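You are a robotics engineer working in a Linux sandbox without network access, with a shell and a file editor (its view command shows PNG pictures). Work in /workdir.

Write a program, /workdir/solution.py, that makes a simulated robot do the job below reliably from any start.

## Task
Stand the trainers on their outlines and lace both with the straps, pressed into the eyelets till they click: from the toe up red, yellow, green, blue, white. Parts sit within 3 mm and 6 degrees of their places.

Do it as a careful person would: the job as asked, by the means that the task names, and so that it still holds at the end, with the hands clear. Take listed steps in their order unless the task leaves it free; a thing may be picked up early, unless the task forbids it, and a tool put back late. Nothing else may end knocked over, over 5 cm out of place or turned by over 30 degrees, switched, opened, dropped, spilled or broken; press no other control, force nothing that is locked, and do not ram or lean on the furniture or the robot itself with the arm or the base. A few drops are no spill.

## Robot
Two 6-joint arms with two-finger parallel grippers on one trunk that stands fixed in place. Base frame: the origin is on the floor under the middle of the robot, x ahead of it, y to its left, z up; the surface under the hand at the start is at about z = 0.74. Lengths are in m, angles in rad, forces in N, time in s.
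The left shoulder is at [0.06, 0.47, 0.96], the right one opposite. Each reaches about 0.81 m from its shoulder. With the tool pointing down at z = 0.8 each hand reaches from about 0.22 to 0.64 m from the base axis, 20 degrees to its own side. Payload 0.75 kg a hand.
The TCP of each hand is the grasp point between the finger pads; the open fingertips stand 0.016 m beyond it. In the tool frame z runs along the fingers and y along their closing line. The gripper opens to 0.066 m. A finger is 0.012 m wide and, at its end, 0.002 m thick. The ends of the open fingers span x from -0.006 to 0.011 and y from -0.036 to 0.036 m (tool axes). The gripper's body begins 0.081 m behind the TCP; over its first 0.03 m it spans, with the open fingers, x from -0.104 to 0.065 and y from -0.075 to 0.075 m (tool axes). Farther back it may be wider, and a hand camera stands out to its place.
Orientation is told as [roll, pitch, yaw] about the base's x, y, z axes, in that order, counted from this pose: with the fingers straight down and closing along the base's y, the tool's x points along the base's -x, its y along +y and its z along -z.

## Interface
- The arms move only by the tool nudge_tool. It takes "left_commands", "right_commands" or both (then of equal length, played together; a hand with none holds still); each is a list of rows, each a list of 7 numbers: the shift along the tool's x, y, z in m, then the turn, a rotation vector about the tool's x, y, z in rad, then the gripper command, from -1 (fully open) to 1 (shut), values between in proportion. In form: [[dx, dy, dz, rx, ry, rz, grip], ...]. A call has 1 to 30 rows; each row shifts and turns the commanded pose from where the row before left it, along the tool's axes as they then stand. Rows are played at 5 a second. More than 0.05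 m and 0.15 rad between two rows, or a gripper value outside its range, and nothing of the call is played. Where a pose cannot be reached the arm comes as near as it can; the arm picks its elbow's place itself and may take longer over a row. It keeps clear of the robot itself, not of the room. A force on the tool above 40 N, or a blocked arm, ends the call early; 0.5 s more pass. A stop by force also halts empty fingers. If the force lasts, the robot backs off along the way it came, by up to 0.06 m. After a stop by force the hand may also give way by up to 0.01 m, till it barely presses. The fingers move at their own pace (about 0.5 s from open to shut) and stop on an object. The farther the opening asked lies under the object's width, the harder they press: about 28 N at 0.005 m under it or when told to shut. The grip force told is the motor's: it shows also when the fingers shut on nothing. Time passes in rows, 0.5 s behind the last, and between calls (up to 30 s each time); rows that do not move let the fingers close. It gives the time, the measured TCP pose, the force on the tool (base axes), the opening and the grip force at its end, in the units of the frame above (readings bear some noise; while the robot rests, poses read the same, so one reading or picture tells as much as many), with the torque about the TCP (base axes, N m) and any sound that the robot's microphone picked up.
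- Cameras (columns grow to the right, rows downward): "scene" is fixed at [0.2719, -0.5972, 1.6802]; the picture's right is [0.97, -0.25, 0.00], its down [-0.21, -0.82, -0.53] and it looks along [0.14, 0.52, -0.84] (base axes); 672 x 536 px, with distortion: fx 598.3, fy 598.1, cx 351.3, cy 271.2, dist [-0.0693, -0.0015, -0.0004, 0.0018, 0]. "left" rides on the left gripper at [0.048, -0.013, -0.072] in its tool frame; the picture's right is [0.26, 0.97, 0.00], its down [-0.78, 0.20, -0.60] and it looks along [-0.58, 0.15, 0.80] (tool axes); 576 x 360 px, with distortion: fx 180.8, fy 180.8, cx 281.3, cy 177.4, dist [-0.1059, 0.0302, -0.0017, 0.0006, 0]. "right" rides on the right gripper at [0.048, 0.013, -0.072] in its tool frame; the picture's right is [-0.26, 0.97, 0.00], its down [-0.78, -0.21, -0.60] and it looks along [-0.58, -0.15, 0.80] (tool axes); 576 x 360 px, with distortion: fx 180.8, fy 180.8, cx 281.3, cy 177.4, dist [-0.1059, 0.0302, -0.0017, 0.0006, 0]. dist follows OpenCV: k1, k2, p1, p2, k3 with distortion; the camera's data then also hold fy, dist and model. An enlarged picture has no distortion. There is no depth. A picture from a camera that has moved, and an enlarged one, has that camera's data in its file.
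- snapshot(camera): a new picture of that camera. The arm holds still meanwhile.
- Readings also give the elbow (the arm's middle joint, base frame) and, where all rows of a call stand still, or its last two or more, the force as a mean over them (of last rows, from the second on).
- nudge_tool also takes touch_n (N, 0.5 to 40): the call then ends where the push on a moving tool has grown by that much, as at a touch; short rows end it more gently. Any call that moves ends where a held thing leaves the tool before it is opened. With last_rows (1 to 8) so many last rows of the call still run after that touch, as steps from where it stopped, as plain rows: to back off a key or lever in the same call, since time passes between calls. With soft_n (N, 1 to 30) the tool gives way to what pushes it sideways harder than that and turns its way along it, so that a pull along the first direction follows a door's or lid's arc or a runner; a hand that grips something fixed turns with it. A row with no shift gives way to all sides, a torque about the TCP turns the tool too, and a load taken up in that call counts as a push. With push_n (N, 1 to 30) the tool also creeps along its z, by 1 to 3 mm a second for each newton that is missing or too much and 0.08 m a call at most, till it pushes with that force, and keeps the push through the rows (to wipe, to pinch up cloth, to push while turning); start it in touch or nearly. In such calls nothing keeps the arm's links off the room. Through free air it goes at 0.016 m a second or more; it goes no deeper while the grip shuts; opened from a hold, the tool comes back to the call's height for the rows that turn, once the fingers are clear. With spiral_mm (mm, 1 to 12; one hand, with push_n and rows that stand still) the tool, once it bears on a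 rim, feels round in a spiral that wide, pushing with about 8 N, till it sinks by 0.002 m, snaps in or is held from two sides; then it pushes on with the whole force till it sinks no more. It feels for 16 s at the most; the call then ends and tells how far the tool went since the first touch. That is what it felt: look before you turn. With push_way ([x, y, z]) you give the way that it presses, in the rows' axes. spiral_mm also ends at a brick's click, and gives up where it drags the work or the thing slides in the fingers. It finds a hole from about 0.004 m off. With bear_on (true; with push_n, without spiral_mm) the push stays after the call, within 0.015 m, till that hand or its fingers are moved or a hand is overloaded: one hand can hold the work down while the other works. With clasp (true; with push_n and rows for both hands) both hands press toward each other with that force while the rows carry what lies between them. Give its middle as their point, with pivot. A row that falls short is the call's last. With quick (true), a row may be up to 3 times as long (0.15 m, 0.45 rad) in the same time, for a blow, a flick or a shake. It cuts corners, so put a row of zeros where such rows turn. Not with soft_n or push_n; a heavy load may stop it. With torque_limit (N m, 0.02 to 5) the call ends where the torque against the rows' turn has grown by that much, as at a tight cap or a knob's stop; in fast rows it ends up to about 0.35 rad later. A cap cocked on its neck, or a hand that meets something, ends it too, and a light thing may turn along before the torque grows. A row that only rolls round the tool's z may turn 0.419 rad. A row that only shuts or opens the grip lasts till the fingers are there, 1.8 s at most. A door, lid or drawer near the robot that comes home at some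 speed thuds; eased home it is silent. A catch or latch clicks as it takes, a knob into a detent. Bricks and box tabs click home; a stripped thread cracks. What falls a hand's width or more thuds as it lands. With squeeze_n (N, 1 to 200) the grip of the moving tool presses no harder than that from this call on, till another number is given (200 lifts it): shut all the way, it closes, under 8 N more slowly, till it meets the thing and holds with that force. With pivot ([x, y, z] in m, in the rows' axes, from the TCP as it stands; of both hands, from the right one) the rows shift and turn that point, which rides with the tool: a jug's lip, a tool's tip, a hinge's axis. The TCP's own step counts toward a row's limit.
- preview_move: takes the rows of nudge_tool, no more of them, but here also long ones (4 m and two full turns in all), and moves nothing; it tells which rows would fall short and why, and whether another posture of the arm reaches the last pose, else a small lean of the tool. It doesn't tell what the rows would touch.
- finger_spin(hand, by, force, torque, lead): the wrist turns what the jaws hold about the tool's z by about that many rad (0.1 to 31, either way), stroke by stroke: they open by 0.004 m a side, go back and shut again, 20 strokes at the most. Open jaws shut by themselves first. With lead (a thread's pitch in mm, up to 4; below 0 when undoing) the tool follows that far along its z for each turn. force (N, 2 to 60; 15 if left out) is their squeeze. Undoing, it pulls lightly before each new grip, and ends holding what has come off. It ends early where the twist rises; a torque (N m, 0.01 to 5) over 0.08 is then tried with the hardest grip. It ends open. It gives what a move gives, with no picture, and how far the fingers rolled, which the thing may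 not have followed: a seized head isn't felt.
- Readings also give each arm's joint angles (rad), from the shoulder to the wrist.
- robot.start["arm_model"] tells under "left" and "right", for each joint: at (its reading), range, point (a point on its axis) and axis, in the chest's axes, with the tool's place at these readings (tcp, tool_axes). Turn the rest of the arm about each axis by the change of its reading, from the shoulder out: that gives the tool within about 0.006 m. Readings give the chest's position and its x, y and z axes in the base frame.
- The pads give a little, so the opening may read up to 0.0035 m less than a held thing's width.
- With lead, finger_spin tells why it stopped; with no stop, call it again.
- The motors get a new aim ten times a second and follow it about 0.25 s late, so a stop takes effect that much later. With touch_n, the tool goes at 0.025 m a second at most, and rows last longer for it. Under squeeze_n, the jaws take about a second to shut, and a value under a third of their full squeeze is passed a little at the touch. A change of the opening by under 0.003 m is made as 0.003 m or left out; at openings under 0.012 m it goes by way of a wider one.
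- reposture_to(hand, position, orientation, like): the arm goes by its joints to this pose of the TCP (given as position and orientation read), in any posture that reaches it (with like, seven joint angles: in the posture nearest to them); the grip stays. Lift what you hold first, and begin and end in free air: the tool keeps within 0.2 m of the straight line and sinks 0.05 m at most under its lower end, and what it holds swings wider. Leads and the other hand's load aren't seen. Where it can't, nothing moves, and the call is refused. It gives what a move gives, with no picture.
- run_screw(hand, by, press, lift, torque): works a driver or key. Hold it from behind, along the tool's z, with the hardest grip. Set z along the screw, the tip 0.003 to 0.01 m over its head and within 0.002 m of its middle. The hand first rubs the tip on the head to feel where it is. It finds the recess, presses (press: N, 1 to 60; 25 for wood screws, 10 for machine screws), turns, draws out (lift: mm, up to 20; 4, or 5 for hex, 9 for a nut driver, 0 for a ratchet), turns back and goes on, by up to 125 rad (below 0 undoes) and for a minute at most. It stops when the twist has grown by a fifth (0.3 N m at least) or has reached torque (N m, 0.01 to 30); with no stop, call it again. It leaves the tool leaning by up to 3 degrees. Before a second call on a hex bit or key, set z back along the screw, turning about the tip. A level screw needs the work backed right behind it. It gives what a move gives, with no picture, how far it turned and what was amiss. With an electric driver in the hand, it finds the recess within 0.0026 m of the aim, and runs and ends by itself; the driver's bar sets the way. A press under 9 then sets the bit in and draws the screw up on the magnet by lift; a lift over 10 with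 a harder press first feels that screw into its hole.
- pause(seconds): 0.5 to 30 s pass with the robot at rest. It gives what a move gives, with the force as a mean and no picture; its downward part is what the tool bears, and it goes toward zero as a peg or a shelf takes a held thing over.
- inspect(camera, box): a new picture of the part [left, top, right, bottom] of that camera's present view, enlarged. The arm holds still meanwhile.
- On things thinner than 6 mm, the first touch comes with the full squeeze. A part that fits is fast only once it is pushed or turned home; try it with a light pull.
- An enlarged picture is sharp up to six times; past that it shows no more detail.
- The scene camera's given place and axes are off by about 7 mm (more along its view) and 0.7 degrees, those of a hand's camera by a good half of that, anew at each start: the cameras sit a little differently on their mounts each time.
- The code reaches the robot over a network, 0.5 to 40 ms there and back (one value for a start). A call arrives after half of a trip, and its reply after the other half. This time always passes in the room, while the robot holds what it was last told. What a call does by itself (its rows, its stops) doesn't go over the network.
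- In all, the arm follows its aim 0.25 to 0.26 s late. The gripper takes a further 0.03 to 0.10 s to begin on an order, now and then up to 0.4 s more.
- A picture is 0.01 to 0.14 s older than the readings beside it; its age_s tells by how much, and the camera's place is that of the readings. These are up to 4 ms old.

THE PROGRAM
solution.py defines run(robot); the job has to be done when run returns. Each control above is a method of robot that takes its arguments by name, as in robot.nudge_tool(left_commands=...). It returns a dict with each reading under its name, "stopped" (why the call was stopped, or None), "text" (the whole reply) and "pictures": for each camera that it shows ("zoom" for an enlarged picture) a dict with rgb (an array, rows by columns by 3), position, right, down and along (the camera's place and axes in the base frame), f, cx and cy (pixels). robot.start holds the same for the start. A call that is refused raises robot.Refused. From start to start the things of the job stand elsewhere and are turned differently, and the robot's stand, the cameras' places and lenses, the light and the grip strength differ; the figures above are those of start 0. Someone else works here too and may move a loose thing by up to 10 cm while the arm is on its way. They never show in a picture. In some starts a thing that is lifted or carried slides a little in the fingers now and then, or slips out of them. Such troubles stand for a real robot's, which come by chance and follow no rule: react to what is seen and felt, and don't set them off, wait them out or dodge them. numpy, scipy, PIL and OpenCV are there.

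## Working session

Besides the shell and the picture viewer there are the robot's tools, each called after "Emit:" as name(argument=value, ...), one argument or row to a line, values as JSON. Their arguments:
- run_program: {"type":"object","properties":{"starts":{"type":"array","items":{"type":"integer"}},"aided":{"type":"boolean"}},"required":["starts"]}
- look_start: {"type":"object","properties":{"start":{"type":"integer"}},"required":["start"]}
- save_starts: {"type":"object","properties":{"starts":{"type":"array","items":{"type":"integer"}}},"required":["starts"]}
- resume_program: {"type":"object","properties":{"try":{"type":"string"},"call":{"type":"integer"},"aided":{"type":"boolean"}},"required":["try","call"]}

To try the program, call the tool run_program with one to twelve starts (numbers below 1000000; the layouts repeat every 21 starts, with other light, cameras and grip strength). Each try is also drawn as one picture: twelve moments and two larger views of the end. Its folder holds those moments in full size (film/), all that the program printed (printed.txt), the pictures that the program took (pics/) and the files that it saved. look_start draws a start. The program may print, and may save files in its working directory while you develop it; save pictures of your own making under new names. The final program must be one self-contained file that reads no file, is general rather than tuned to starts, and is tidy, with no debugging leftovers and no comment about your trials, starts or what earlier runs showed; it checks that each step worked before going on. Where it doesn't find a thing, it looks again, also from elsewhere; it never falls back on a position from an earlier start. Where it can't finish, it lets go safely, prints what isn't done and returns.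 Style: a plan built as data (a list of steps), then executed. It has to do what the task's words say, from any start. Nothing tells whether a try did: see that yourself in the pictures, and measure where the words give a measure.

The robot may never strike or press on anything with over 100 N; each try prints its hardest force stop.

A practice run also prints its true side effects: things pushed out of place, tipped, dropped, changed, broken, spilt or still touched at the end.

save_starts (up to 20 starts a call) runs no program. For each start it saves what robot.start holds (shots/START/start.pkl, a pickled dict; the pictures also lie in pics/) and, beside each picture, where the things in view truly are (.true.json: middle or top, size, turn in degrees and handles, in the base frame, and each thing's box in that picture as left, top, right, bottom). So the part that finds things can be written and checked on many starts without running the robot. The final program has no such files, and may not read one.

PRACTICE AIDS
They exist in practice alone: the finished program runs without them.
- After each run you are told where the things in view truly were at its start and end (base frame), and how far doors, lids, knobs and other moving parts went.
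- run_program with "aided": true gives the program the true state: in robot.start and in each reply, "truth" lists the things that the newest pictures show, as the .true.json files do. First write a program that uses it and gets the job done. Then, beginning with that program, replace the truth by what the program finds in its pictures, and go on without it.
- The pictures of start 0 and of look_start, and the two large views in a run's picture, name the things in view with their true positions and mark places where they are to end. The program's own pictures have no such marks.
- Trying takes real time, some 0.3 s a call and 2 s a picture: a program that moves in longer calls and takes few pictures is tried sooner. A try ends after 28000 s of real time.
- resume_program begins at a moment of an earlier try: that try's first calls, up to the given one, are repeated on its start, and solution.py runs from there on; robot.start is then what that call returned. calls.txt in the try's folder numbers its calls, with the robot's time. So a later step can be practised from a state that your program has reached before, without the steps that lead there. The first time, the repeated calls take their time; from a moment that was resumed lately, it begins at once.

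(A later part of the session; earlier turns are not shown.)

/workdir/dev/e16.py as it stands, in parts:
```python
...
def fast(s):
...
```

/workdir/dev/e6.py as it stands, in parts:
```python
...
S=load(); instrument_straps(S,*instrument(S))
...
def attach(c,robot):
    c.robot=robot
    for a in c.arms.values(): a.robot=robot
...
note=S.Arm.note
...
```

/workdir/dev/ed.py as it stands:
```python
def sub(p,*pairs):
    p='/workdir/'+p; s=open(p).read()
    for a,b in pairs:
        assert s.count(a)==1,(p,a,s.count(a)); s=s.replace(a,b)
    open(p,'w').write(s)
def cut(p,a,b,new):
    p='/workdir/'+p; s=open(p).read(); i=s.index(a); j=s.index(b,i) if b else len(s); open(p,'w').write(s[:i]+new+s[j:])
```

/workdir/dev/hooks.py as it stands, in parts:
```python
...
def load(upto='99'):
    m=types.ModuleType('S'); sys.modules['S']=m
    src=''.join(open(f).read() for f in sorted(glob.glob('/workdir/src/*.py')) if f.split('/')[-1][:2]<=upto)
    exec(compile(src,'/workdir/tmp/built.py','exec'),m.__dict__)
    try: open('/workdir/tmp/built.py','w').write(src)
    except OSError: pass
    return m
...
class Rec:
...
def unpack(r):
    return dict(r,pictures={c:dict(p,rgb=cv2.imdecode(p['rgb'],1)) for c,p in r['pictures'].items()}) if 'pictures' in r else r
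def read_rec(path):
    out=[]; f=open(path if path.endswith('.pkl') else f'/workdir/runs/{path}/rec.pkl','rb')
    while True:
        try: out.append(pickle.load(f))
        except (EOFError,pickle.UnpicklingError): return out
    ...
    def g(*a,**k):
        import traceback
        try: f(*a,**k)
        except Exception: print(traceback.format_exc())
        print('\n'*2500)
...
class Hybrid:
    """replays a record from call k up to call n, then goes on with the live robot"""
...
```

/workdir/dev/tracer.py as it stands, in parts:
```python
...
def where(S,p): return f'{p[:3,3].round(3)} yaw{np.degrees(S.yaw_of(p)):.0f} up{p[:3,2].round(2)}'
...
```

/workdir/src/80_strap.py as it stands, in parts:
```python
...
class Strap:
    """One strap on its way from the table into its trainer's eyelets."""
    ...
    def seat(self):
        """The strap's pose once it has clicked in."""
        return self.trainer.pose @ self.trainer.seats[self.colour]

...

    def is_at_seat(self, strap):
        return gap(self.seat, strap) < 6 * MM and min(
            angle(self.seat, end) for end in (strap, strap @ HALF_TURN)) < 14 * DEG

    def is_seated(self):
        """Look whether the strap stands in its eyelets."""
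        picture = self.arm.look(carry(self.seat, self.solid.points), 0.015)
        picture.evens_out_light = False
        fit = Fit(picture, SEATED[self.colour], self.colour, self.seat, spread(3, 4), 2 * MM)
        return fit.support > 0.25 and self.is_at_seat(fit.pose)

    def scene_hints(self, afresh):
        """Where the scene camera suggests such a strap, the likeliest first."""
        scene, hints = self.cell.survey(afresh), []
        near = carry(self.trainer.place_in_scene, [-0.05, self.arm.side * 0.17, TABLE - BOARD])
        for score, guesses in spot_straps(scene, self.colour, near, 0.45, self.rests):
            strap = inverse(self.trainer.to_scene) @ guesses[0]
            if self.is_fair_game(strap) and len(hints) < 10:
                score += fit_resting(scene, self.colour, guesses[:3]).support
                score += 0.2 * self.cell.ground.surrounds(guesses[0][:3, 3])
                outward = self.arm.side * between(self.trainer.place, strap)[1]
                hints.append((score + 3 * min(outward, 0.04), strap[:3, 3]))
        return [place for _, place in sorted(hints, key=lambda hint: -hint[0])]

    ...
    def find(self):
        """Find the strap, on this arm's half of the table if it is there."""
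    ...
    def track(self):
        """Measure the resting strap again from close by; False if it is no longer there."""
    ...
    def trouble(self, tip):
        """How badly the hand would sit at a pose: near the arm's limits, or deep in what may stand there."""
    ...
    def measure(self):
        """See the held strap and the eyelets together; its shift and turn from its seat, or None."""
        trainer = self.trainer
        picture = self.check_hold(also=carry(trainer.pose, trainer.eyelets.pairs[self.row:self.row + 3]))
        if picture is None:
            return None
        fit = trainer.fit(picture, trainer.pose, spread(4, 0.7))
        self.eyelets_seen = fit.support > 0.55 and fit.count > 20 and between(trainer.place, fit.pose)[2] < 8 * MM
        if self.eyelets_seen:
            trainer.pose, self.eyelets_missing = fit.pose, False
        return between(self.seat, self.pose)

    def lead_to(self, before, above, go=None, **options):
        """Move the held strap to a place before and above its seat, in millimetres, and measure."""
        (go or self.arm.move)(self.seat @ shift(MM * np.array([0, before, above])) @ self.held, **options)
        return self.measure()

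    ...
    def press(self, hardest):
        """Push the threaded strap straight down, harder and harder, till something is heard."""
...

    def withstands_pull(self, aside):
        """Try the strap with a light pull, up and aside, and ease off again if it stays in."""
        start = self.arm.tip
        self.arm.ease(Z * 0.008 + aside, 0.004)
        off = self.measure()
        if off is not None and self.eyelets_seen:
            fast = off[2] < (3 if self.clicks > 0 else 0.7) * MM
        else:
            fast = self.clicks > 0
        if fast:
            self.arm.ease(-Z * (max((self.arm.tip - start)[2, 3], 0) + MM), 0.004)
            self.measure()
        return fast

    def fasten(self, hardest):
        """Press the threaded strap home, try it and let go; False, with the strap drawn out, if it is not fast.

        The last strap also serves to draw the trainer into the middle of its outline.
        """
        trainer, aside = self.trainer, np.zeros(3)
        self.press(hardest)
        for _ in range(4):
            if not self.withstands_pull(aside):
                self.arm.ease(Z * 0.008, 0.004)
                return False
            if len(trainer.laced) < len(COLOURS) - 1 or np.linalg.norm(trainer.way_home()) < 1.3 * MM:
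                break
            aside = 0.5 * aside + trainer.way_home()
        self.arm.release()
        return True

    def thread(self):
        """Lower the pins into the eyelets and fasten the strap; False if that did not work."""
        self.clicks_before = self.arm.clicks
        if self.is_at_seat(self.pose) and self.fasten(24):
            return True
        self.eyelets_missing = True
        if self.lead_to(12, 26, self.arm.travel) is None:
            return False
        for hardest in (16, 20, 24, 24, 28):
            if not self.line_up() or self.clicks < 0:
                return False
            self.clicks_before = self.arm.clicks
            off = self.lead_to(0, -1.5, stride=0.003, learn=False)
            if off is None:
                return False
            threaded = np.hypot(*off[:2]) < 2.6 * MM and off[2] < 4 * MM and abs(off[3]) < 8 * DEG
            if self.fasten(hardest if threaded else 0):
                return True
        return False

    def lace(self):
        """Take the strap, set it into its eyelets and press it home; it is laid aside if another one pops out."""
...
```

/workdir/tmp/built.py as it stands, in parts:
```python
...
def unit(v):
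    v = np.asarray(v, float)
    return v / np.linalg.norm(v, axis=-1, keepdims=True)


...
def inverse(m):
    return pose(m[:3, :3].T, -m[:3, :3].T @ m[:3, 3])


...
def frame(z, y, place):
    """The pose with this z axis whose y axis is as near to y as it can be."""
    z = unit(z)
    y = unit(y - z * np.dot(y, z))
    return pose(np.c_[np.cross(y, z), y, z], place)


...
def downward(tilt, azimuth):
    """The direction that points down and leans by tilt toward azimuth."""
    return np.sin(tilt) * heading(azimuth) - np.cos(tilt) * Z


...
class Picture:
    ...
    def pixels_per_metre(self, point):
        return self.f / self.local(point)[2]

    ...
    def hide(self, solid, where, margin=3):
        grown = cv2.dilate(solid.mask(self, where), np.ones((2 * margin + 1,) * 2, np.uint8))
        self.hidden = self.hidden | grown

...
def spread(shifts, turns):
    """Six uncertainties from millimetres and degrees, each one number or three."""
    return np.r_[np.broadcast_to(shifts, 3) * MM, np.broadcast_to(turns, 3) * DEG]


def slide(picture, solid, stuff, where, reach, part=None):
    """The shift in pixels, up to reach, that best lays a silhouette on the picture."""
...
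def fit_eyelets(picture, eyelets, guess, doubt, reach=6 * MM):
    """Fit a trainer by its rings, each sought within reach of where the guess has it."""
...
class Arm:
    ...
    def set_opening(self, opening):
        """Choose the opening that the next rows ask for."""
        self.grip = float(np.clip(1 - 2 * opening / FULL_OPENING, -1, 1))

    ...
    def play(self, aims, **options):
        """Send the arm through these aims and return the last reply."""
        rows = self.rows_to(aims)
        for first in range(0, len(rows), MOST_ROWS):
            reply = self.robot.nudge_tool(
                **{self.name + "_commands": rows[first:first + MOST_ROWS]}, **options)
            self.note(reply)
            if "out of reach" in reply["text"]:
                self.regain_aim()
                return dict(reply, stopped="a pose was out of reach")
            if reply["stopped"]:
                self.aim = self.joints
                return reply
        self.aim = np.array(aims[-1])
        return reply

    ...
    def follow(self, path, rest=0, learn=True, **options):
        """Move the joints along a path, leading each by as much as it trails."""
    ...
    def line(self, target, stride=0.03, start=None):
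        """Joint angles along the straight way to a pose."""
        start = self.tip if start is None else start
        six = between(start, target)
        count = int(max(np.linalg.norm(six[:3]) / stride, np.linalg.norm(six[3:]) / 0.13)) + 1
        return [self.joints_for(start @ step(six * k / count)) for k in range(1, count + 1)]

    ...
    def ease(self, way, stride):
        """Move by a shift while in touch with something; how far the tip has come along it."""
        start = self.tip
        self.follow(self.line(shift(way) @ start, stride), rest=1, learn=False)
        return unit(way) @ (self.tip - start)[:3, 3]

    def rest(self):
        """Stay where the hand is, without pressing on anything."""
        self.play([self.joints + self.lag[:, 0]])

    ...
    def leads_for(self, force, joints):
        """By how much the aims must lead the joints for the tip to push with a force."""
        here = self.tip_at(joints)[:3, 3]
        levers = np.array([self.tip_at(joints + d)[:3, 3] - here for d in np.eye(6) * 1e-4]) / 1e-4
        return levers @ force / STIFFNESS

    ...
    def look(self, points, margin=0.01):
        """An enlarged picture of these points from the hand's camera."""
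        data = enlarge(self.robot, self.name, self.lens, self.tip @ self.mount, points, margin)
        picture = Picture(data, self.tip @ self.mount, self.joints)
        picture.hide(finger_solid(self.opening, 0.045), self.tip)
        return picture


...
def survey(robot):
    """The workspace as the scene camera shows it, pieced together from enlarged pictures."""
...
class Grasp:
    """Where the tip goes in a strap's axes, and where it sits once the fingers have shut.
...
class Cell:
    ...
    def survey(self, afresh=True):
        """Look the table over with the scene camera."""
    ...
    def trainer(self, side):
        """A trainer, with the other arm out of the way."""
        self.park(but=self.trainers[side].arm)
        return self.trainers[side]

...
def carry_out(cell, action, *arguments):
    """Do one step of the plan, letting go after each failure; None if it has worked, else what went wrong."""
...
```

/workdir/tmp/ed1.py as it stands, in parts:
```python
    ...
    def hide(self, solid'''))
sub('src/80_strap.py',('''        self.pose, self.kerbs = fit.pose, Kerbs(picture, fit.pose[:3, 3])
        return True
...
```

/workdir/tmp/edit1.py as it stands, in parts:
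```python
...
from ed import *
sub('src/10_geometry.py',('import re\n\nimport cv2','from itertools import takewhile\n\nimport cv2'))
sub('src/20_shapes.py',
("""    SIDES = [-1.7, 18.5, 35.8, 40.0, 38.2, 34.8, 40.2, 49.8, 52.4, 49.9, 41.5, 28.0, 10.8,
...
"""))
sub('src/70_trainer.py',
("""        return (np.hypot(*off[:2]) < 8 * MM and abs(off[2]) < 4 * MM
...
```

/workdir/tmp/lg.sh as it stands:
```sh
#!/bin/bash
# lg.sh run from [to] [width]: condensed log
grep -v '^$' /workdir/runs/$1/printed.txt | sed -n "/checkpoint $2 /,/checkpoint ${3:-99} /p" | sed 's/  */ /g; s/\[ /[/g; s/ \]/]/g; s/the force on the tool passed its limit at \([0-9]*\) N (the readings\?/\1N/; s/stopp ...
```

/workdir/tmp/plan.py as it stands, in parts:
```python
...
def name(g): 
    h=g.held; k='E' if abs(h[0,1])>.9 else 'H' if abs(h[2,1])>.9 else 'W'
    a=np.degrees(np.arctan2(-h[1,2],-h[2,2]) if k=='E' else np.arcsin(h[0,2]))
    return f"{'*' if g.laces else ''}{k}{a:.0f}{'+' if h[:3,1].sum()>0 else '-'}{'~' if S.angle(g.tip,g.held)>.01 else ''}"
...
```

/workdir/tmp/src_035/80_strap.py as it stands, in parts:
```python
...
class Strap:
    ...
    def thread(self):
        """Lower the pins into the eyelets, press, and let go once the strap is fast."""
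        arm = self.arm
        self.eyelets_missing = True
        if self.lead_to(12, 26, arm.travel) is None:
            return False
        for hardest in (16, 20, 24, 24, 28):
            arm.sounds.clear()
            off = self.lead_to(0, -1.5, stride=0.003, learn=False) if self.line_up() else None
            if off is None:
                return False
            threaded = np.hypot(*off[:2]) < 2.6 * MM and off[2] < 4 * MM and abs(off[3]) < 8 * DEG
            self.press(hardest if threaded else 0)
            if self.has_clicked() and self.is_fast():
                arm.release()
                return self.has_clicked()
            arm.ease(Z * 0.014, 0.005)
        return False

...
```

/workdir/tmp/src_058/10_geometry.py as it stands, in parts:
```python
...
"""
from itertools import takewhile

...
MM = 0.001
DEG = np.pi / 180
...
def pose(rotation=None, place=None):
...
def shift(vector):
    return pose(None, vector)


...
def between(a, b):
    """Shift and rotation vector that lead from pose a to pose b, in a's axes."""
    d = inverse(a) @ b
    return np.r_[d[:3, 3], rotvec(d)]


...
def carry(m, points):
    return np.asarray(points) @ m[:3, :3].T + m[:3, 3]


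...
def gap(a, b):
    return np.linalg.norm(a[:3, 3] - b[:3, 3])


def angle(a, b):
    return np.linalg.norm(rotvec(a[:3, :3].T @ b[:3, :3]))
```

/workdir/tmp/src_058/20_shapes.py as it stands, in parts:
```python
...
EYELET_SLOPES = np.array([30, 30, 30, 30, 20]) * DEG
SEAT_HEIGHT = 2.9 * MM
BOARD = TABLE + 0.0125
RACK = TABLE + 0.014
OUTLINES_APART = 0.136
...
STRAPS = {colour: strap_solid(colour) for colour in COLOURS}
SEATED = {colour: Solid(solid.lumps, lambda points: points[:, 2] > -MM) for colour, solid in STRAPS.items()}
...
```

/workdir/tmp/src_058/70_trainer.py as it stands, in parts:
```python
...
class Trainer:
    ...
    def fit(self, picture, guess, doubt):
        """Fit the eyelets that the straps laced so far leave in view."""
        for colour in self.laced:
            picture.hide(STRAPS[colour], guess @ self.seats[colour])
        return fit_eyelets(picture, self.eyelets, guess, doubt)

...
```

```bash
cd /workdir; tmp/lg.sh 060_start56 18 99 150 | grep -v 'track True\|is_free\|is_seated\|confirm False' | head -36
```

```text
== checkpoint 18 call 761 t 919.4 inspect left
929s missing right ['green', 'blue', 'white'] clicks [5, 5]
931s missing right ['red', 'green', 'blue', 'white'] clicks [5, 5]
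 grasp L-ends slant46 lean0 flip-1 askew0 trouble 2.62 kerb -99.0 jams 0
945s pinch True w15.0
951s press None [-1.5 7.6 -13.5] [-1. 3.4 -2.] F[-4.6 7.7 -2.7]
952s ease 8 -> 1.8
952s measure [-0. -1.2 -0.9] [-0.5 0.4 -0.] shoe [-2.8 1.4 -1.2] [-0.7 -0.2 1.] hold True w14.7 sup 0.86/110 [0.4 -7.3 6.3] [-0.1 -2.2 2.1]
954s ease -3 -> 0.4
954s measure [0.1 -1.2 -1.1] [0.1 0.2 -0.2] shoe [-1.9 1.1 -1.4] [-1. -0.4 0.9] hold True w14.7 sup 0.83/130 [0.3 -7.3 6.3] [0.5 -2.1 1.9]
954s withstands_pull True w14.7
954s way_home [2.7 -2.8]
954s way_home [2.7 -2.8]
955s measure [1. -2. 1.7] [0.9 0.3 -0.2] BLIND [-1.9 1.1 -1.4] [-1. -0.4 0.9] hold True w14.7 sup 0.78/130 [0.2 -7.2 6.2] [0.8 -1.5 1.6]
955s withstands_pull False w14.7
957s ease 8 -> 2.1
958s measure [4.9 7.1 20.8] [-6.9 1.8 -0.2] BLIND [-1.9 1.1 -1.4] [-1. -0.4 0.9] hold True w14.7 sup 0.73/133 [-0.2 -8.7 6.4] [-6.7 0.7 0.7]
959s measure [0.4 6.7 17.2] [6.6 -0.3 -0.7] BLIND [-1.9 1.1 -1.4] [-1. -0.4 0.9] hold True w14.7 sup 0.83/139 [-0.2 -7.5 5.9] [-0.2 0.6 0.2]
961s measure [-1.3 3. 9.7] [4. -0.1 0.1] BLIND [-1.9 1.1 -1.4] [-1. -0.4 0.9] hold True w14.7 sup 0.86/143 [-0.1 -6.8 5.6] [3.6 0.3 0.6]
962s measure [-0.4 1.6 8.2] [3.4 -0.1 0.2] BLIND [-1.9 1.1 -1.4] [-1. -0.4 0.9] hold True w14.7 sup 0.90/149 [-0.1 -6.3 5.4] [6.9 0.3 0.6]
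963s measure [-0.1 0.5 9.8] [3.7 0.1 0.] BLIND [-1.9 1.1 -1.4] [-1. -0.4 0.9] hold True w14.7 sup 0.91/157 [-0.1 -5.6 5.3] [10.5 0.3 0.6]
965s measure [-0.2 0.1 10.] [3.8 -0.1 0.1] BLIND [-1.9 1.1 -1.4] [-1. -0.4 0.9] hold True w14.7 sup 0.91/155 [-0.1 -4.9 5.2] [14. 0.2 0.5]
965s thread False [-0.2 0.1 10.] [3.8 -0.1 0.1] F[2.5 -1.6 3.5]
972s note left stop r5 the held thing left the tool F [-1.3 1.2 0.5]
972s check_hold False w0.0 nofit [-0.1 -4.9 5.2] [14. 0.2 0.5]
972s put_aside False [0.524 0.052 0.947] yaw91 up[0.05 0.02 1.]
978s find [-32. 0.1 13.6] [-0.6 6.5 2.4]
984s take False w0.0 21.3N [-4.7 -6. -6.] [1.2 -0.6 -0.]
990s find [-7. -2.9 6.3] [-1.1 3.5 -0.4]
994s take False w0.027 0.0N [-1.6 -1.7 -19.3] [0.3 -0.1 0.1]
998s find [-6.9 -3.1 6.] [-1.2 3.2 -0.5]
1006s take False w0.0 22.1N [-5.9 -7.8 -8.9] [1.2 -0.8 -0.1]
1010s find [2.9 -4. -1.6] [-0.9 -0.3 -0.4]
 grasp L-ends slant46 lean0 flip-1 askew0 trouble 3.86 kerb -99.0 jams 0
1024s pinch True w14.7
1030s press None [0.4 4. -3.7] [-1.2 3. -1.2] F[-8.7 13.9 -1.5]
```

```bash
cd /workdir; cat > tmp/ed2.py <<'E'
import sys; sys.path.insert(0,'dev')
from ed import *
cut('src/80_strap.py','    def is_seated(self):','    def scene_hints(','''    def is_seated(self):
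        """Look whether the strap stands in its eyelets; if so, it also tells where the trainer is."""
        picture = self.arm.look(carry(self.seat, self.solid.points), 0.018)
        picture.evens_out_light = False
        moved = slide(picture, self.solid, self.colour, self.seat, 0.007)[0] / picture.pixels_per_metre(self.seat[:3, 3])
        fit = max((Fit(picture, SEATED[self.colour], self.colour, guess, spread(5, 4), 2 * MM)
                   for guess in (self.seat, shift(picture.pose[:3, :2] @ moved) @ self.seat)),
                  key=lambda fit: fit.support)
        if fit.support > 0.6 and self.is_at_seat(fit.pose, 9 * MM):
            self.trainer.pose = self.trainer_under(fit.pose)
        return fit.support > 0.25 and self.is_at_seat(fit.pose)

''')
sub('src/80_strap.py',('''    def is_at_seat(self, strap):
        return gap(self.seat, strap) < 6 * MM and min(
            angle(self.seat, end) for end in (strap, strap @ HALF_TURN)) < 14 * DEG
''','''    def is_at_seat(self, strap, within=6 * MM):
        return gap(self.seat, strap) < within and min(
            angle(self.seat, end) for end in (strap, strap @ HALF_TURN)) < 14 * DEG

    def trainer_under(self, strap):
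        """The trainer's pose if the strap, at this pose, is fast in it."""
        return shift(strap[:3, 3] - carry(self.seat, SEAT_SLIP)) @ self.trainer.pose
'''),
('''        fit = trainer.fit(picture, trainer.pose, spread(4, 0.7))
        self.eyelets_seen = fit.support > 0.55 and fit.count > 20 and between(trainer.place, fit.pose)[2] < 8 * MM
        if self.eyelets_seen:
            trainer.pose, self.eyelets_missing = fit.pose, False
''','''        for guess in [trainer.pose] + [self.trainer_under(self.pose)] * (self.clicks > 0):
            fit = trainer.fit(picture, guess, spread(4, 0.7))
            self.eyelets_seen = fit.support > 0.55 and fit.count > 20 and between(trainer.place, fit.pose)[2] < 8 * MM
            if self.eyelets_seen:
                trainer.pose, self.eyelets_missing = fit.pose, False
                break
'''),
('''            self.arm.ease(-Z * (max((self.arm.tip - start)[2, 3], 0) + MM), 0.004)
            self.measure()
''','''            self.arm.ease(-Z * (max((self.arm.tip - start)[2, 3], 0) + MM), 0.004)
            if self.measure() is not None and not self.eyelets_seen:
                self.trainer.pose = self.trainer_under(self.pose)
'''),
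('''    def fasten(self, hardest):
        """Press the threaded strap home, try it and let go; False, with the strap drawn out, if it is not fast.
''','''    def secure(self):
        """Try the pressed strap and let go; False, with the strap drawn out, if it is not fast.
'''),
('''        self.press(hardest)
        for _ in range(4):''','''        for _ in range(4):'''),
('''        """Lower the pins into the eyelets and fasten the strap; False if that did not work."""
        self.clicks_before = self.arm.clicks
        if self.is_at_seat(self.pose) and self.fasten(24):
            return True
        self.eyelets_missing = True
''','''        """Lower the pins into the eyelets and press the strap home; False if that did not work.

        A strap that already stands in them counts as fast unless it is seen or heard to come out.
        """
        self.clicks_before = self.arm.clicks
        if self.is_at_seat(self.pose):
            self.press(24)
            self.clicks_before = self.arm.clicks - 1
            if self.secure():
                return True
        self.eyelets_missing, self.clicks_before = True, self.arm.clicks
'''),
('''            if self.fasten(hardest if threaded else 0):
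''','''            self.press(hardest if threaded else 0)
            if self.secure():
'''))
sub('src/20_shapes.py',('SEAT_HEIGHT = 2.9 * MM\n','SEAT_HEIGHT = 2.9 * MM\nSEAT_SLIP = np.array([0, -1.0, -0.2]) * MM\n'))
sub('src/70_trainer.py',('''        for colour in self.laced:
            picture.hide(STRAPS[colour], guess @ self.seats[colour])
        return fit_eyelets(picture, self.eyelets, guess, doubt)''','''        picture = copy(picture)
        for colour in self.laced:
            picture.hide(STRAPS[colour], guess @ self.seats[colour])
        return fit_eyelets(picture, self.eyelets, guess, doubt)'''))
sub('src/10_geometry.py',('from itertools import','from copy import copy\nfrom itertools import'))
E
python tmp/ed2.py; cat > tmp/replay.py <<'E'
"""replay recorded calls from a checkpoint with the present code: replay.py run ck nsteps"""
import sys,os; sys.path.insert(0,'/workdir/dev')
os.makedirs('/workdir/tmp/rp',exist_ok=True); os.chdir('/workdir/tmp/rp')
from e6 import *
class Done(BaseException): pass
class Rep:
    Refused=ValueError
    def __init__(s,R,k): s.R,s.k=R,k; s.start=unpack(R[0][2])
    def __getattr__(s,name):
        if name.startswith('__'): raise AttributeError
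        def call(**kw):
            s.k+=1
            if s.k>=len(s.R) or s.R[s.k][0]!=name: raise Done
            return unpack(s.R[s.k][2])
        return call
for run in sys.argv[1].split(','):
    R=read_rec(run); f=glob.glob(f'/workdir/runs/{run}/ck{int(sys.argv[2]):02d}*pkl')[0]
    c,k=pickle.load(open(f,'rb')); attach(c,Rep(R,int(f.split('call')[1].split('_')[0]))); print('##',run)
    try:
        for task in S.PLAN[k:k+int(sys.argv[3])]: print(task,S.carry_out(c,*task)); c.robot.pause()
    except Done: print('diverged')
E
python tmp/replay.py 060_start56 17 2 | cut -c1-110 | grep -v '^$' | tail -9;  python tmp/replay.py 060_start56 16 1 | sed 's/  */ /g' | cut -c1-110 | grep -v '^$' | tail -12
```

```text
('inspect', 'left') None
929s is_seated red True [-0.  -1.  -0.2] [ 0.1 -0.5  0.5] sup 0.99/204
929s is_seated yellow True [ 0.  -1.  -0.2] [-0.4 -0.5  0.6] sup 0.95/201
929s is_seated green True [-0.  -1.  -0.2] [-0.7 -0.5  0.3] sup 0.94/205
929s is_seated blue True [-0.  -1.  -0.2] [-0.3 -0.4  0.5] sup 0.95/210
929s is_seated white True [ 0.  -1.  -0.2] [-0.5 -0.4  0.6] sup 0.89/200
929s missing right [] clicks [5, 5]
('inspect', 'right') None
diverged
898s measure [ 0.1 -1.2 -0.4] [-7.2 0.2 -0.3] shoe [-0.5 0.5 -1.5] [-0.5 -0.2 0.7] hold True w15.0 sup 0.53/15
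898s withstands_pull True w15.0
898s way_home [ 0.9 -1.3]
898s way_home [ 0.9 -1.3]
900s ease 8 -> 0.3
900s measure [ 0.1 -1.1 -0.3] [-6.5 0.2 -0.3] shoe [-0.7 0.6 -1.3] [-0.3 -0.2 0.8] hold True w15.0 sup 0.61/18
903s ease -1 -> 0.6
903s measure [ 0.1 -1.1 -0.3] [-6.9 0.3 -0.5] shoe [-0.7 0.3 -1.9] [-0.3 -0.1 0.8] hold True w15.0 sup 0.60/17
903s withstands_pull True w15.0
903s way_home [ 1. -0.7]
907s thread True [-0.2 18. 16. ] [-7.1 0.2 -0.7] F[ 16.6 -20.8 -4.9]
('lace', 'right', 'white') None
```

```bash
cd /workdir; cat > tmp/odd.sh <<'E'
#!/bin/bash
# odd.sh runs: one line per step that had hiccups
for r in "$@"; do grep -av '^$' /workdir/runs/$r/printed.txt | python3 -c "
import sys,re
ev=[];t0=0;out=[]
for l in sys.stdin:
    l=re.sub(' +',' ',l.strip())
    if l.startswith('== checkpoint'):
        w=l.split(); t=float(w[6])
        if ev: out.append(f'  {w[2]} {\" \".join(w[7:])} {t-t0:.0f}s: '+' '.join(ev))
        ev=[];t0=t; continue
    for pat,tag in (('pinch False','PINCH'),('lift False','LIFT'),('track False','trk'),('withstands_pull False','PULL'),('thread False','THREAD'),('seek_near False','seek'),('lever','lever'),('left the tool','LEFT'),('thud','THUD'),(' pop','POP'),('FAILED','FAILED'),('Error','ERROR'),('stopped in','stop'),('BLIND','blind'),('take False','TAKE'),('set_down False','SETDOWN'),('is_seated \w+ False','NOTSEATED'),('check_hold False','GONE'),('out of reach','REACH'),('MEND','MEND')):
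        if re.search(pat,l): ev.append(tag)
print('$r',f'{t0:.0f}s',' '.join(ev)); print('\n'.join(o[:170] for o in out))
"; done
E
chmod +x tmp/odd.sh; tmp/odd.sh $(cd runs; ls -d 060_*)
```

```text
060_start23 747s 
  8 lace left red 38s: stop
  12 lace left green 55s: PULL
  15 lace right blue 98s: trk PINCH
  16 lace left white 54s: blind blind
060_start27 972s 
  8 lace left red 115s: trk PINCH
  9 lace right red 51s: PULL
  12 lace left green 111s: seek seek seek seek seek seek seek PULL
  13 lace right green 60s: PULL
  17 lace right white 117s: blind POP PULL blind
060_start28 826s 
  8 lace left red 94s: trk PINCH
  16 lace left white 43s: blind blind
060_start30 897s 
  9 lace right red 99s: PINCH
  13 lace right green 53s: PULL
  15 lace right blue 89s: PULL
  16 lace left white 149s: seek seek seek seek seek seek seek seek seek seek seek seek seek blind
  17 lace right white 58s: seek
060_start31 861s 
  12 lace left green 133s: trk PINCH PULL
  16 lace left white 49s: blind
  17 lace right white 111s: blind PULL PULL
060_start32 866s 
  8 lace left red 80s: PULL
  11 lace right yellow 130s: seek seek seek seek seek seek seek seek trk PINCH PINCH
  13 lace right green 74s: LIFT
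  15 lace right blue 67s: blind
060_start36 759s 
  16 lace left white 51s: stop blind
  17 lace right white 58s: blind blind
  19 inspect right 13s: stop
060_start37 722s 
  17 lace right white 51s: stop
060_start56 919s NOTSEATED NOTSEATED NOTSEATED NOTSEATED NOTSEATED NOTSEATED NOTSEATED blind PULL blind blind blind blind blind blind THREAD LEFT stop GONE TAKE TAKE TAKE stop blind PULL stop blind blind stop blind PULL blind blind blind blind blind blind PULL blind blind blind blind blind blind blind PULL blind blind blind blind blind blind PULL blind blind blind blind blind blind blind PULL THREAD stop stop FAILED stop FAILED stop FAILED stop NOTSEATED seek seek seek seek seek seek seek seek seek seek seek seek seek seek seek seek seek seek seek seek seek seek seek seek seek seek seek seek seek seek FAILED NOTSEATED seek seek seek seek seek seek seek seek seek seek seek seek seek seek seek seek seek FAILED stop
  9 lace right red 127s: trk PINCH
  12 lace left green 170s: LEFT stop LIFT stop LEFT stop LIFT lever LEFT stop LIFT lever PULL
  14 lace left blue 83s: PULL
  16 lace left white 55s: blind
  17 lace right white 104s: blind blind blind blind<string>:10: SyntaxWarning: invalid escape sequence '\w'
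<string>:10: SyntaxWarning: invalid escape sequence '\w'
<string>:10: SyntaxWarning: invalid escape sequence '\w'
<string>:10: SyntaxWarning: invalid escape sequence '\w'
<string>:10: SyntaxWarning: invalid escape sequence '\w'
<string>:10: SyntaxWarning: invalid escape sequence '\w'
<string>:10: SyntaxWarning: invalid escape sequence '\w'
<string>:10: SyntaxWarning: invalid escape sequence '\w'
<string>:10: SyntaxWarning: invalid escape sequence '\w'
```

```bash
cd /workdir; sed -i 's/is_seated \\w+ False/is_seated [a-z]+ False/' tmp/odd.sh; tmp/lg.sh 060_start27 16 17 140 | grep -v 'track True\|is_free\|ease' | sed -n '8,30p'; echo; tmp/lg.sh 060_start30 15 16 110 | grep -v 'confirm False' | head -22; grep -a 'stopped in' runs/060_start36/printed.txt | cut -c1-200
```

```text
870s check_hold True w8.1 sup 0.74/78 [0.3 -0.5 1.3] [-6.8 2.1 1.3]
874s put_aside False [0.445 0.174 0.745] yaw79 up[-0.81 0.16 0.56]
878s confirm True sup 0.92/162 [0.451 0.175 0.745] yaw-101 up[-0.98 0.18 0.02]
 grasp L-ends slant54 lean0 flip1 askew0 trouble 0.00 kerb -50.0 jams 0
894s pinch True w15.2
895s check_hold True w15.2 sup 0.66/191 [-0.1 -1.4 -0.3] [0.3 0.9 -0.3]
895s lift True w15.2
904s measure [-1.2 11.8 25.7] [-3.8 0.1 -0.8] shoe [-0.1 4.3 -1.3] [0.3 -0.1 -0.1] hold True w15.2 sup 0.71/173 [-0. -1.5 -0.3] [-3.8 1.3 -0
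906s measure [0.9 5.2 16.] [0.4 0.3 -1.1] shoe [-0.1 4.4 -1.1] [0.4 -0.1 -0.] hold True w15.2 sup 0.73/193 [0.1 -1.2 -0.2] [-3.8 1.6 -2.2]
908s measure [0.2 1.2 11.9] [0.5 0.5 -1.3] shoe [-0.1 4.5 -1.3] [0.4 -0. -0.] hold True w15.2 sup 0.70/194 [0.1 -1.2 -0.2] [-3.4 2. -3.5]
910s measure [0.2 -0.1 3.] [0.3 -0.1 0.4] shoe [-0.4 4.6 -1.4] [0.4 0. 0.] hold True w15.2 sup 0.75/218 [0.3 -0.5 -0.] [-2.7 1.8 -2.9]
913s note left snap F [13.2 -15.9 19.2]
914s press None [-0.6 1.3 -0.6] [0.3 -0.7 0.6] F[8.6 -12.4 0.8]
915s measure [-0.4 1.1 5.4] [8.5 -3.2 7.6] BLIND [-0.4 4.6 -1.4] [0.4 0. 0.] hold True w15.2 sup 0.55/160 [0.1 -0.9 1.] [5. -1. 3.7]
918s note left pop F [-13.4 17.9 3.9]
918s measure [0.3 2.8 2.6] [8. -3.3 8.1] shoe [1.2 3. -1.8] [0.2 -0.2 0.2] hold True w15.2 sup 0.56/160 [0. -1. 1.] [4.9 -0.7 4.4]
918s withstands_pull True w15.2
918s way_home [-0.8 -2.7]
918s way_home [-0.8 -2.7]
920s measure [-3.1 1.3 12.9] [5.7 -3.9 8.] shoe [1.2 3.5 -1.4] [0.2 -0.3 0.3] hold True w15.2 sup 0.61/162 [-0.4 -3.5 0.5] [2.4 -1.2 4.1]
920s withstands_pull False w15.2
924s measure [0.3 5.2 15.6] [-10.1 0.1 -2.8] shoe [1.7 3.4 -1.3] [0.3 -0.5 0.4] hold True w15.2 sup 0.81/209 [0. -3.3 0.7] [-8.3 -1.1 1.]
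925s measure [0.6 1.5 10.2] [-0.3 0.7 -1.2] shoe [1.6 3.6 -1.7] [0.4 -0.4 0.5] hold True w15.2 sup 0.82/226 [0.1 -2.7 0.9] [-8.9 -0.4 -0.6]

== checkpoint 15 call 568 t 666.1 lace right blue
671s scene_hints white strap of the left trainer [[(0.409), (-0.612)], [(0.493), (-0.548)], [(0.56), (-0.456)]
678s seek_near False [0.409 -0.612 0.748]
685s scene_hints white strap of the left trainer [[(0.41), (-0.612)], [(0.414), (-0.571)], [(0.534), (-0.432)]
696s seek_near False [0.41 -0.612 0.748]
699s seek_near False [0.414 -0.571 0.748]
703s seek_near False [0.534 -0.432 0.757]
707s seek_near False [0.686 -0.301 0.743]
710s seek_near False [0.642 -0.47 0.743]
713s has_ends False
713s seek_near False [0.493 -0.446 0.743]
717s seek_near False [0.496 -0.286 0.743]
720s seek_near False [0.323 -0.443 0.743]
723s seek_near False [0.327 -0.263 0.743]
725s seek_near False [0.321 -0.082 0.743]
727s seek_near False [0.47 -0.116 0.743]
730s seek_near False [0.67 -0.12 0.743]
730s scene_hints white strap of the left trainer [[(0.332), (-0.021)], [(0.41), (-0.612)], [(0.534), (-0.432)]
736s confirm True sup 0.90/164 [0.334 -0.017 0.749] yaw70 up[0.94 -0.34 -0.]
 grasp S-hgt slant90 lean0 flip-1 askew0 trouble 0.00 kerb -50.0 jams 0
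739s track True sup 0.87/138 [-0.8 -1.7 -51.8] [1. -0.9 0.4]
740s track True sup 0.80/144 [1.9 0. -22.9] [-0.2 0.2 0.]
647s note right  stopped in row 4 (right hand): the force on the tool passed its limit at 40 N (the reading F [-0.5  2.9  1.2]
748s note right  stopped in row 3 (right hand): the force on the tool passed its limit at 40 N (the reading F [-0.8 -0.6  4.1]
```

```bash
cd /workdir; tmp/lg.sh 060_start27 11 12 130 | grep -v 'confirm False' | head -13; tmp/lg.sh 060_start32 10 11 130 | grep -v 'confirm False' | head -24
```

```text
== checkpoint 11 call 371 t 444.0 lace right yellow
449s scene_hints green strap of the left trainer [[(0.701), (-0.436)], [(0.668), (-0.456)]]
456s seek_near False [0.701 -0.436 0.755]
462s scene_hints green strap of the left trainer [[(0.701), (-0.436)], [(0.669), (-0.455)]]
472s seek_near False [0.701 -0.436 0.755]
473s seek_near False [0.669 -0.455 0.755]
476s seek_near False [0.676 -0.267 0.741]
477s seek_near False [0.638 -0.437 0.741]
480s seek_near False [0.488 -0.419 0.741]
482s seek_near False [0.486 -0.259 0.741]
484s confirm True sup 0.97/203 [0.288 -0.285 0.745] yaw-38 up[-0.61 -0.79 -0.01]
 grasp S-hgt slant90 lean-28 flip-1 askew0 trouble 0.00 kerb -50.0 jams 0
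489s track True sup 0.97/169 [1.1 2.4 -47.1] [-0. 0. -0.9]
== checkpoint 10 call 290 t 326.0 lace left yellow
331s scene_hints yellow strap of the right trainer [[(0.598), (0.239)], [(0.527), (0.297)], [(0.418), (0.302)], [(0.503), (0.234)]
336s seek_near False [0.598 0.239 0.755]
343s scene_hints yellow strap of the right trainer [[(0.597), (0.237)], [(0.53), (0.298)], [(0.417), (0.3)], [(0.503), (0.234)]]
351s seek_near False [0.597 0.237 0.755]
353s seek_near False [0.53 0.298 0.755]
355s seek_near False [0.417 0.3 0.755]
358s seek_near False [0.67 0.207 0.74]
360s seek_near False [0.633 0.378 0.74]
362s seek_near False [0.483 0.361 0.74]
364s seek_near False [0.479 0.201 0.74]
367s confirm True sup 0.95/164 [0.295 0.309 0.745] yaw-2 up[-0.04 -1. 0.]
 grasp S-hgt slant90 lean-15 flip1 askew0 trouble 0.15 kerb -50.0 jams 0
374s track False sup 0.01/1 [0.8 0.7 -42.5] [-0.1 -0.1 0.]
374s pinch False w20.7
380s confirm True sup 0.91/177 [0.247 0.329 0.744] yaw3 up[0.05 -1. -0.01]
 grasp S-ends slant54 lean0 flip1 askew22 trouble 0.00 kerb -50.0 jams 0
385s track True sup 0.94/230 [-1.3 2. -45.4] [-1.2 1.8 -1.]
386s track True sup 0.94/226 [-0.6 0.2 -23.7] [-0.5 0.1 -0.2]
388s track True sup 0.90/218 [-0.3 -0.2 -12.2] [-0.4 -0.3 -0.]
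390s pinch False w0.0
397s confirm True sup 0.92/162 [0.234 0.337 0.745] yaw14 up[0.23 -0.97 0.]
 grasp S-hgt slant90 lean-28 flip1 askew0 trouble 0.00 kerb -50.0 jams 0
403s track True sup 0.90/162 [1.8 1.6 -44.4] [-0. 0.1 0.]
```

```bash
cd /workdir; for r in 060_start{23,27,30,31,32,56}; do grep -av '^$' runs/$r/printed.txt | sed '/checkpoint 18/,$d' | grep -a -B5 'withstands_pull False' | sed 's/  */ /g; s/\[ /[/g' | awk '/snap/{printf "SNAP "} /pop/{printf "POP "} /measure/{printf "%s %s %s %s/%s %s %s %s; ",$3,$4,$5,$6,$7,$8,$9,""} /press/{printf "press; "} /ease/{printf "rise %s; ",$5} /withstands_pull False/{print ""}'; done
```

```text
[-0.8 -0.6 11.5] [-0.2/-0.3 0.1] shoe ; [1.2 1.1 4.1] [-0.5/0.3 -0.7] shoe ; press; rise 11.3; [1.3 1.2 15. ]/[-0.3 0. -1. ; 
[-0. 0.9 21.1] [-0.2/0.8 -0.1] shoe ; [-2.5 -2. 6.4] [0.5/-0.3 0.4] shoe ; press; rise 7.9; [-2.7 -2.2 14.1] [0.6/0.1 -0.1] shoe ; 
[-0.3 -0.9 12.3] [-0.1/-0.1 -0.1] shoe ; [1.5 -1.7 5.3] [-0.1/-0.3 -0.3] shoe ; press; rise 3.3; [1.5 -2.9 8.4] [0.1/-0.1 -0.5] shoe ; 
[-0.4 -0.2 11.3] [-0.2/-0. 0.1] shoe ; [-0.7 -1.9 6.4] [-0.4/0.6 -0. ] ; press; rise 8.9; [-0.1 -2.3 15.2] [-0.6/0.6 -0.1] shoe ; 
rise 11.7; [-3.1 1.3 12.9] [5.7/-3.9 8. ] ; 
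[-0.2 1. 8.3] [0.2/-0.1 -0.5] shoe ; [-2. -0.8 5.4] [-0.4/0.5 -0.5] shoe ; press; rise 5.5; [-2.9 -0.1 9.8] [0.2/-0.5 -1.7] shoe ; 
[-0.9 -0.1 10.6] [0.2/0.2 0.1] shoe ; [-1.2 -1.3 4.3] [-1.2/0.1 0.2] shoe ; press; rise 8.6; [-0.9 -1.2 13.3] [-0.2/0.2 0.1] shoe ; 
[0.2 -1. 13.6] [-0.2/0.2 0.3] shoe ; [1.8 -1.3 5.7] [-1.1/-0.1 0.6] shoe ; press; rise 11.9; [1.3 -3.1 18.1] [-1.9/0.2 0.1] shoe ; 
[0.7 0.6 9.2] [0.3/-0.2 0.1] shoe ; [0.8 -0.9 3.4] [0.3/0.2 -0.3] BLIND ; press; rise 4.8; [0.9 0.9 6.3] [-2.5/-2.6 -0.4] shoe ; 
[0.9 -0.6 12.2] [-0./0. 0.2] shoe ; [-0.2 -1.1 4.6] [-0.5/1.8 0.3] shoe ; press; rise 8.7; [-1.1 -1.2 13. ]/[-0.1 1.2 0.8] ; 
[0.8 -0.8 13.2] [-0.4/-0.2 0.4] shoe ; [1.6 -1.7 5.9] [-0.4/-0.1 0.2] shoe ; press; rise 7.9; [0. -2.4 10.2] [-0.4/0.1 0.5] shoe ; 
[0.3 -0.2 12.9] [-0.3/0.2 -0.1] shoe ; [-0.1 -2.3 5.5] [0.1/-0.4 -0.1] shoe ; press; rise 4.5; [-1.2 -4.2 11.7] [-0.5/-0.1 -0.6] shoe ; 
[-0.1 -0.1 13. ]/[0.3 0.1 -0.2] ; [1.2 -1.1 4.4] [-1./-0. 0.] shoe ; press; rise 10.7; [2.1 -1.2 14.9] [-0.4/-0.5 -0.3] shoe ; 
```

```bash
cd /workdir; cat > tmp/ed3.py <<'E'
import sys; sys.path.insert(0,'dev')
from ed import *
cut('src/80_strap.py','    def withstands_pull(self, aside):','    def secure(self):','''    def withstands_pull(self, aside):
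        """Try the strap with a light pull, up and aside, and ease off again if it stays in."""
        start, clicks = self.arm.tip, self.clicks
        self.arm.ease(Z * 0.008 + aside, 0.004)
        off = self.measure()
        if off is not None and self.eyelets_seen:
            fast = off[2] < (3 if self.clicks > 0 else 0.7) * MM
        else:
            fast = self.clicks > 0
        if fast:
            self.arm.ease(-Z * (max((self.arm.tip - start)[2, 3], 0) + MM), 0.004)
            if self.measure() is not None and not self.eyelets_seen and self.clicks >= clicks:
                self.trainer.pose = self.trainer_under(self.pose)
        return fast and self.clicks >= clicks

''')
sub('src/80_strap.py',('''            self.clicks_before = self.arm.clicks
            off = self.lead_to(0, -1.5''','''            if self.eyelets_seen:
                self.clicks_before = self.arm.clicks
            off = self.lead_to(0, -1.5'''))
E
python tmp/ed3.py; sed -n '/def secure/,/def lace/p' src/80_strap.py
cat > dev/e22.py <<'E'
from e6 import *
RUN,N='059_start5',231
class Go(BaseException): pass
def state(robot):
    f=glob.glob(f'/workdir/runs/{RUN}/ck07*')[0]; c,k=pickle.load(open(f,'rb')); h=Hybrid(RUN,int(f.split('call')[1].split('_')[0]),N,robot); attach(c,h)
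    s=c.straps['left','blue']; find=S.Strap.find
    def f2(s):
        if h.k>=N: raise Go
        find(s)
    S.Strap.find=f2; c.has_popped=lambda:False
    try: c.trainer('left'); s.lace()
    except Go: pass
    S.Strap.find=find; print('=========== LIVE',h.k); return c,s
def poke(s,tilt,high,flip,turn,force=30):
    a=s.arm; st=s.pose if s.lever_way@s.pose[:3,1]>0 else s.pose@S.HALF_TURN; s.pose=st
    y=st[:3,1]; az=np.arctan2(y[1],y[0]); way=S.downward(tilt*S.DEG,az)
    closing=flip*(st[:3,0] if turn else np.cross(way,st[:3,0]))
    tip=S.frame(way,closing,S.carry(st,[0,-S.BLOCK_HALF[1],high*1e-3])); g=S.Grasp(S.inverse(st)@tip,0.0)
    print('poke trouble',s.trouble(tip),'roll',np.degrees(np.arcsin(-y[2])).round(1)); a.set_opening(0.0)
    for back,go in ((0.045,a.travel),(0.024,a.move),(0.013,a.move),(0.009,a.move)):
        go(s.pose@g.tip@S.shift(-S.Z*back)); ok=s.track(); miss=S.between(s.pose@g.tip,a.tip); print('  miss',(miss[:3]*1e3).round(1),ok)
        if back<0.02 and np.hypot(*miss[:2])<1.2e-3: break
    a.follow(a.line(s.pose@g.tip,0.004),rest=1,learn=False)
    aim,start,f=a.aim,a.tip,8.0
    for i in range(10):
        push=S.unit(s.pose[:3,1]+way)
        if a.play([aim+a.leads_for(push*f,a.joints)]*2)['stopped']: f*=0.8
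        else:
            a.note(a.robot.pause(seconds=0.5+f/8)); f=min(f+np.clip(0.6*(35-np.linalg.norm(a.force)),-6,7),36)
        s.track(); print('  push',round(f),a.force,((a.tip-start)[:3,3]*1e3).round(1),where(S,s.pose))
        if S.gap(a.tip,start)>0.007: break
    a.rest(); a.ease(-0.025*a.tip[:3,2],0.008)
@guarded
def run(robot):
    c,s=state(robot); s.find()
    for i in range(2):
        poke(s,45,12,1,False); s.find()
        if s.pose[2,2]<0.6: break
    c.survey()
E
echo "import sys; sys.path.insert(0,'/workdir/dev'); import e22
def run(robot): e22.run(robot)" > solution.py; cat > tmp/dry.py <<'E'
import sys,os; sys.path.insert(0,'/workdir/dev'); os.chdir('/workdir/tmp/rp')
import e22
class R: Refused=ValueError
c,s=e22.state(R())
S=e22.S; import numpy as np
print(e22.where(S,s.pose),s.lever_way)
E
python tmp/dry.py | tail -3 | cut -c1-150
```

```text
    def secure(self):
        """Try the pressed strap and let go; False, with the strap drawn out, if it is not fast.

        The last strap also serves to draw the trainer into the middle of its outline.
        """
        trainer, aside = self.trainer, np.zeros(3)
        for _ in range(4):
            if not self.withstands_pull(aside):
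                self.arm.ease(Z * 0.008, 0.004)
                return False
            if len(trainer.laced) < len(COLOURS) - 1 or np.linalg.norm(trainer.way_home()) < 1.3 * MM:
                break
            aside = 0.5 * aside + trainer.way_home()
        self.arm.release()
        return True

    def thread(self):
        """Lower the pins into the eyelets and press the strap home; False if that did not work.

        A strap that already stands in them counts as fast unless it is seen or heard to come out.
        """
        self.clicks_before = self.arm.clicks
        if self.is_at_seat(self.pose):
            self.press(24)
            self.clicks_before = self.arm.clicks - 1
            if self.secure():
                return True
        self.eyelets_missing, self.clicks_before = True, self.arm.clicks
        if self.lead_to(12, 26, self.arm.travel) is None:
            return False
        for hardest in (16, 20, 24, 24, 28):
            if not self.line_up() or self.clicks < 0:
                return False
            if self.eyelets_seen:
                self.clicks_before = self.arm.clicks
            off = self.lead_to(0, -1.5, stride=0.003, learn=False)
            if off is None:
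                return False
            threaded = np.hypot(*off[:2]) < 2.6 * MM and off[2] < 4 * MM and abs(off[3]) < 8 * DEG
            self.press(hardest if threaded else 0)
            if self.secure():
                return True
        return False

    def lace(self):
248s ease 23 -> 20.9
=========== LIVE 231
[ 0.512 -0.365  0.758] yaw-97 up[ 0.18 -0.03  0.98] [ 0.9749 -0.121  -0.1869]
```

Emit:
resume_program(
  try="059_start5",
  call=231,
)

```text
start 5: the program ran to its end; ended at 294 s after 35 calls; force stops 15, the hardest at 45 N; side effects: none; picture: runs/061_start5/film.png
truly, at the start (base frame, m): washed left trainer middle [0.592, -0.227, 0.801], turned 90.0 degrees; washed right trainer middle [0.588, 0.183, 0.801], turned 90.0 degrees; red lace strap middle [0.68, -0.34, 0.744], turned -115.0 degrees; yellow lace strap middle [0.605, -0.363, 0.757], turned -90.0 degrees; green lace strap middle [0.385, -0.236, 0.744], turned -45.0 degrees; blue lace strap middle [0.512, -0.359, 0.758], turned -96.0 degrees; white lace strap middle [0.485, -0.363, 0.757], turned -90.0 degrees; yellow lace strap middle [0.388, 0.356, 0.744], turned -154.0 degrees; green lace strap middle [0.623, 0.379, 0.744], turned -180.0 degrees; blue lace strap middle [0.352, 0.25, 0.744], turned 124.0 degrees; white lace strap middle [0.525, 0.303, 0.757], turned -90.0 degrees; tongue of the washed left trainer middle [0.593, -0.229, 0.828], turned to -0.0 degrees (shut 0.0, open 50.0); cartridge cap middle [0.6, -0.457, 0.753], turned -90.0 degrees; pleated air filter middle [0.435, -0.53, 0.75], turned -90.0 degrees; filter grille middle [0.518, -0.53, 0.747], turned -90.0 degrees; shoe nozzle middle [0.613, -0.534, 0.774], turned -110.0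 degrees
truly, at the end (base frame, m): washed left trainer middle [0.56, -0.096, 0.813], turned 90.0 degrees; washed right trainer middle [0.56, 0.037, 0.813], turned 90.0 degrees; red lace strap middle [0.68, -0.34, 0.744], turned -115.0 degrees; yellow lace strap middle [0.605, -0.363, 0.757], turned -90.0 degrees; green lace strap middle [0.385, -0.236, 0.744], turned -45.0 degrees; blue lace strap middle [0.518, -0.36, 0.758], turned -100.0 degrees; white lace strap middle [0.485, -0.363, 0.757], turned -90.0 degrees; red lace strap middle [0.666, 0.317, 0.744], turned -172.0 degrees; yellow lace strap middle [0.388, 0.356, 0.744], turned -154.0 degrees; green lace strap middle [0.623, 0.379, 0.744], turned -180.0 degrees; blue lace strap middle [0.352, 0.25, 0.744], turned 124.0 degrees; white lace strap middle [0.525, 0.303, 0.757], turned -90.0 degrees
truly, parts that move: tongue of the washed left trainer turns from 0 (shut) to 50 (open) degrees: -0 at the start, -0 to -0 on the way, -0 at the end; tongue of the washed right trainer turns from 0 (shut) to 50 (open) degrees: -0 at the start, -0 to -0 on the way, -0 at the end
```

```bash
cd /workdir; grep -av '^$' runs/061_start5/printed.txt | sed -n '/LIVE/,$p' | grep -v 'track True\|is_free' | sed 's/  */ /g; s/\[ /[/g' | cut -c1-130 | head -50
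```

```text
=========== LIVE 231
263s confirm True sup 0.85/126 [0.517 -0.364 0.757] yaw84 up[0.41 -0. 0.91]
poke trouble 0.11325493517631 roll 24.0
 miss [-0.2 -0.6 -45.1] True
 miss [0.8 -1. -25.8] True
 miss [-0.4 2.2 -12.9] True
 miss [-0.6 0.9 -8.7] True
 push 15 [-17. -4.6 11.9] [2.2 -2.6 -0.4] [0.518 -0.363 0.757] yaw-93 up[0.53 -0.02 0.85]
 push 22 [-6.4 -1.6 5.5] [7.8 -3.2 0.2] [0.523 -0.36 0.758] yaw-91 up[0.5 0.07 0.86]
287s confirm True sup 0.94/164 [0.512 -0.365 0.758] yaw80 up[0.98 -0.18 -0.01]
```

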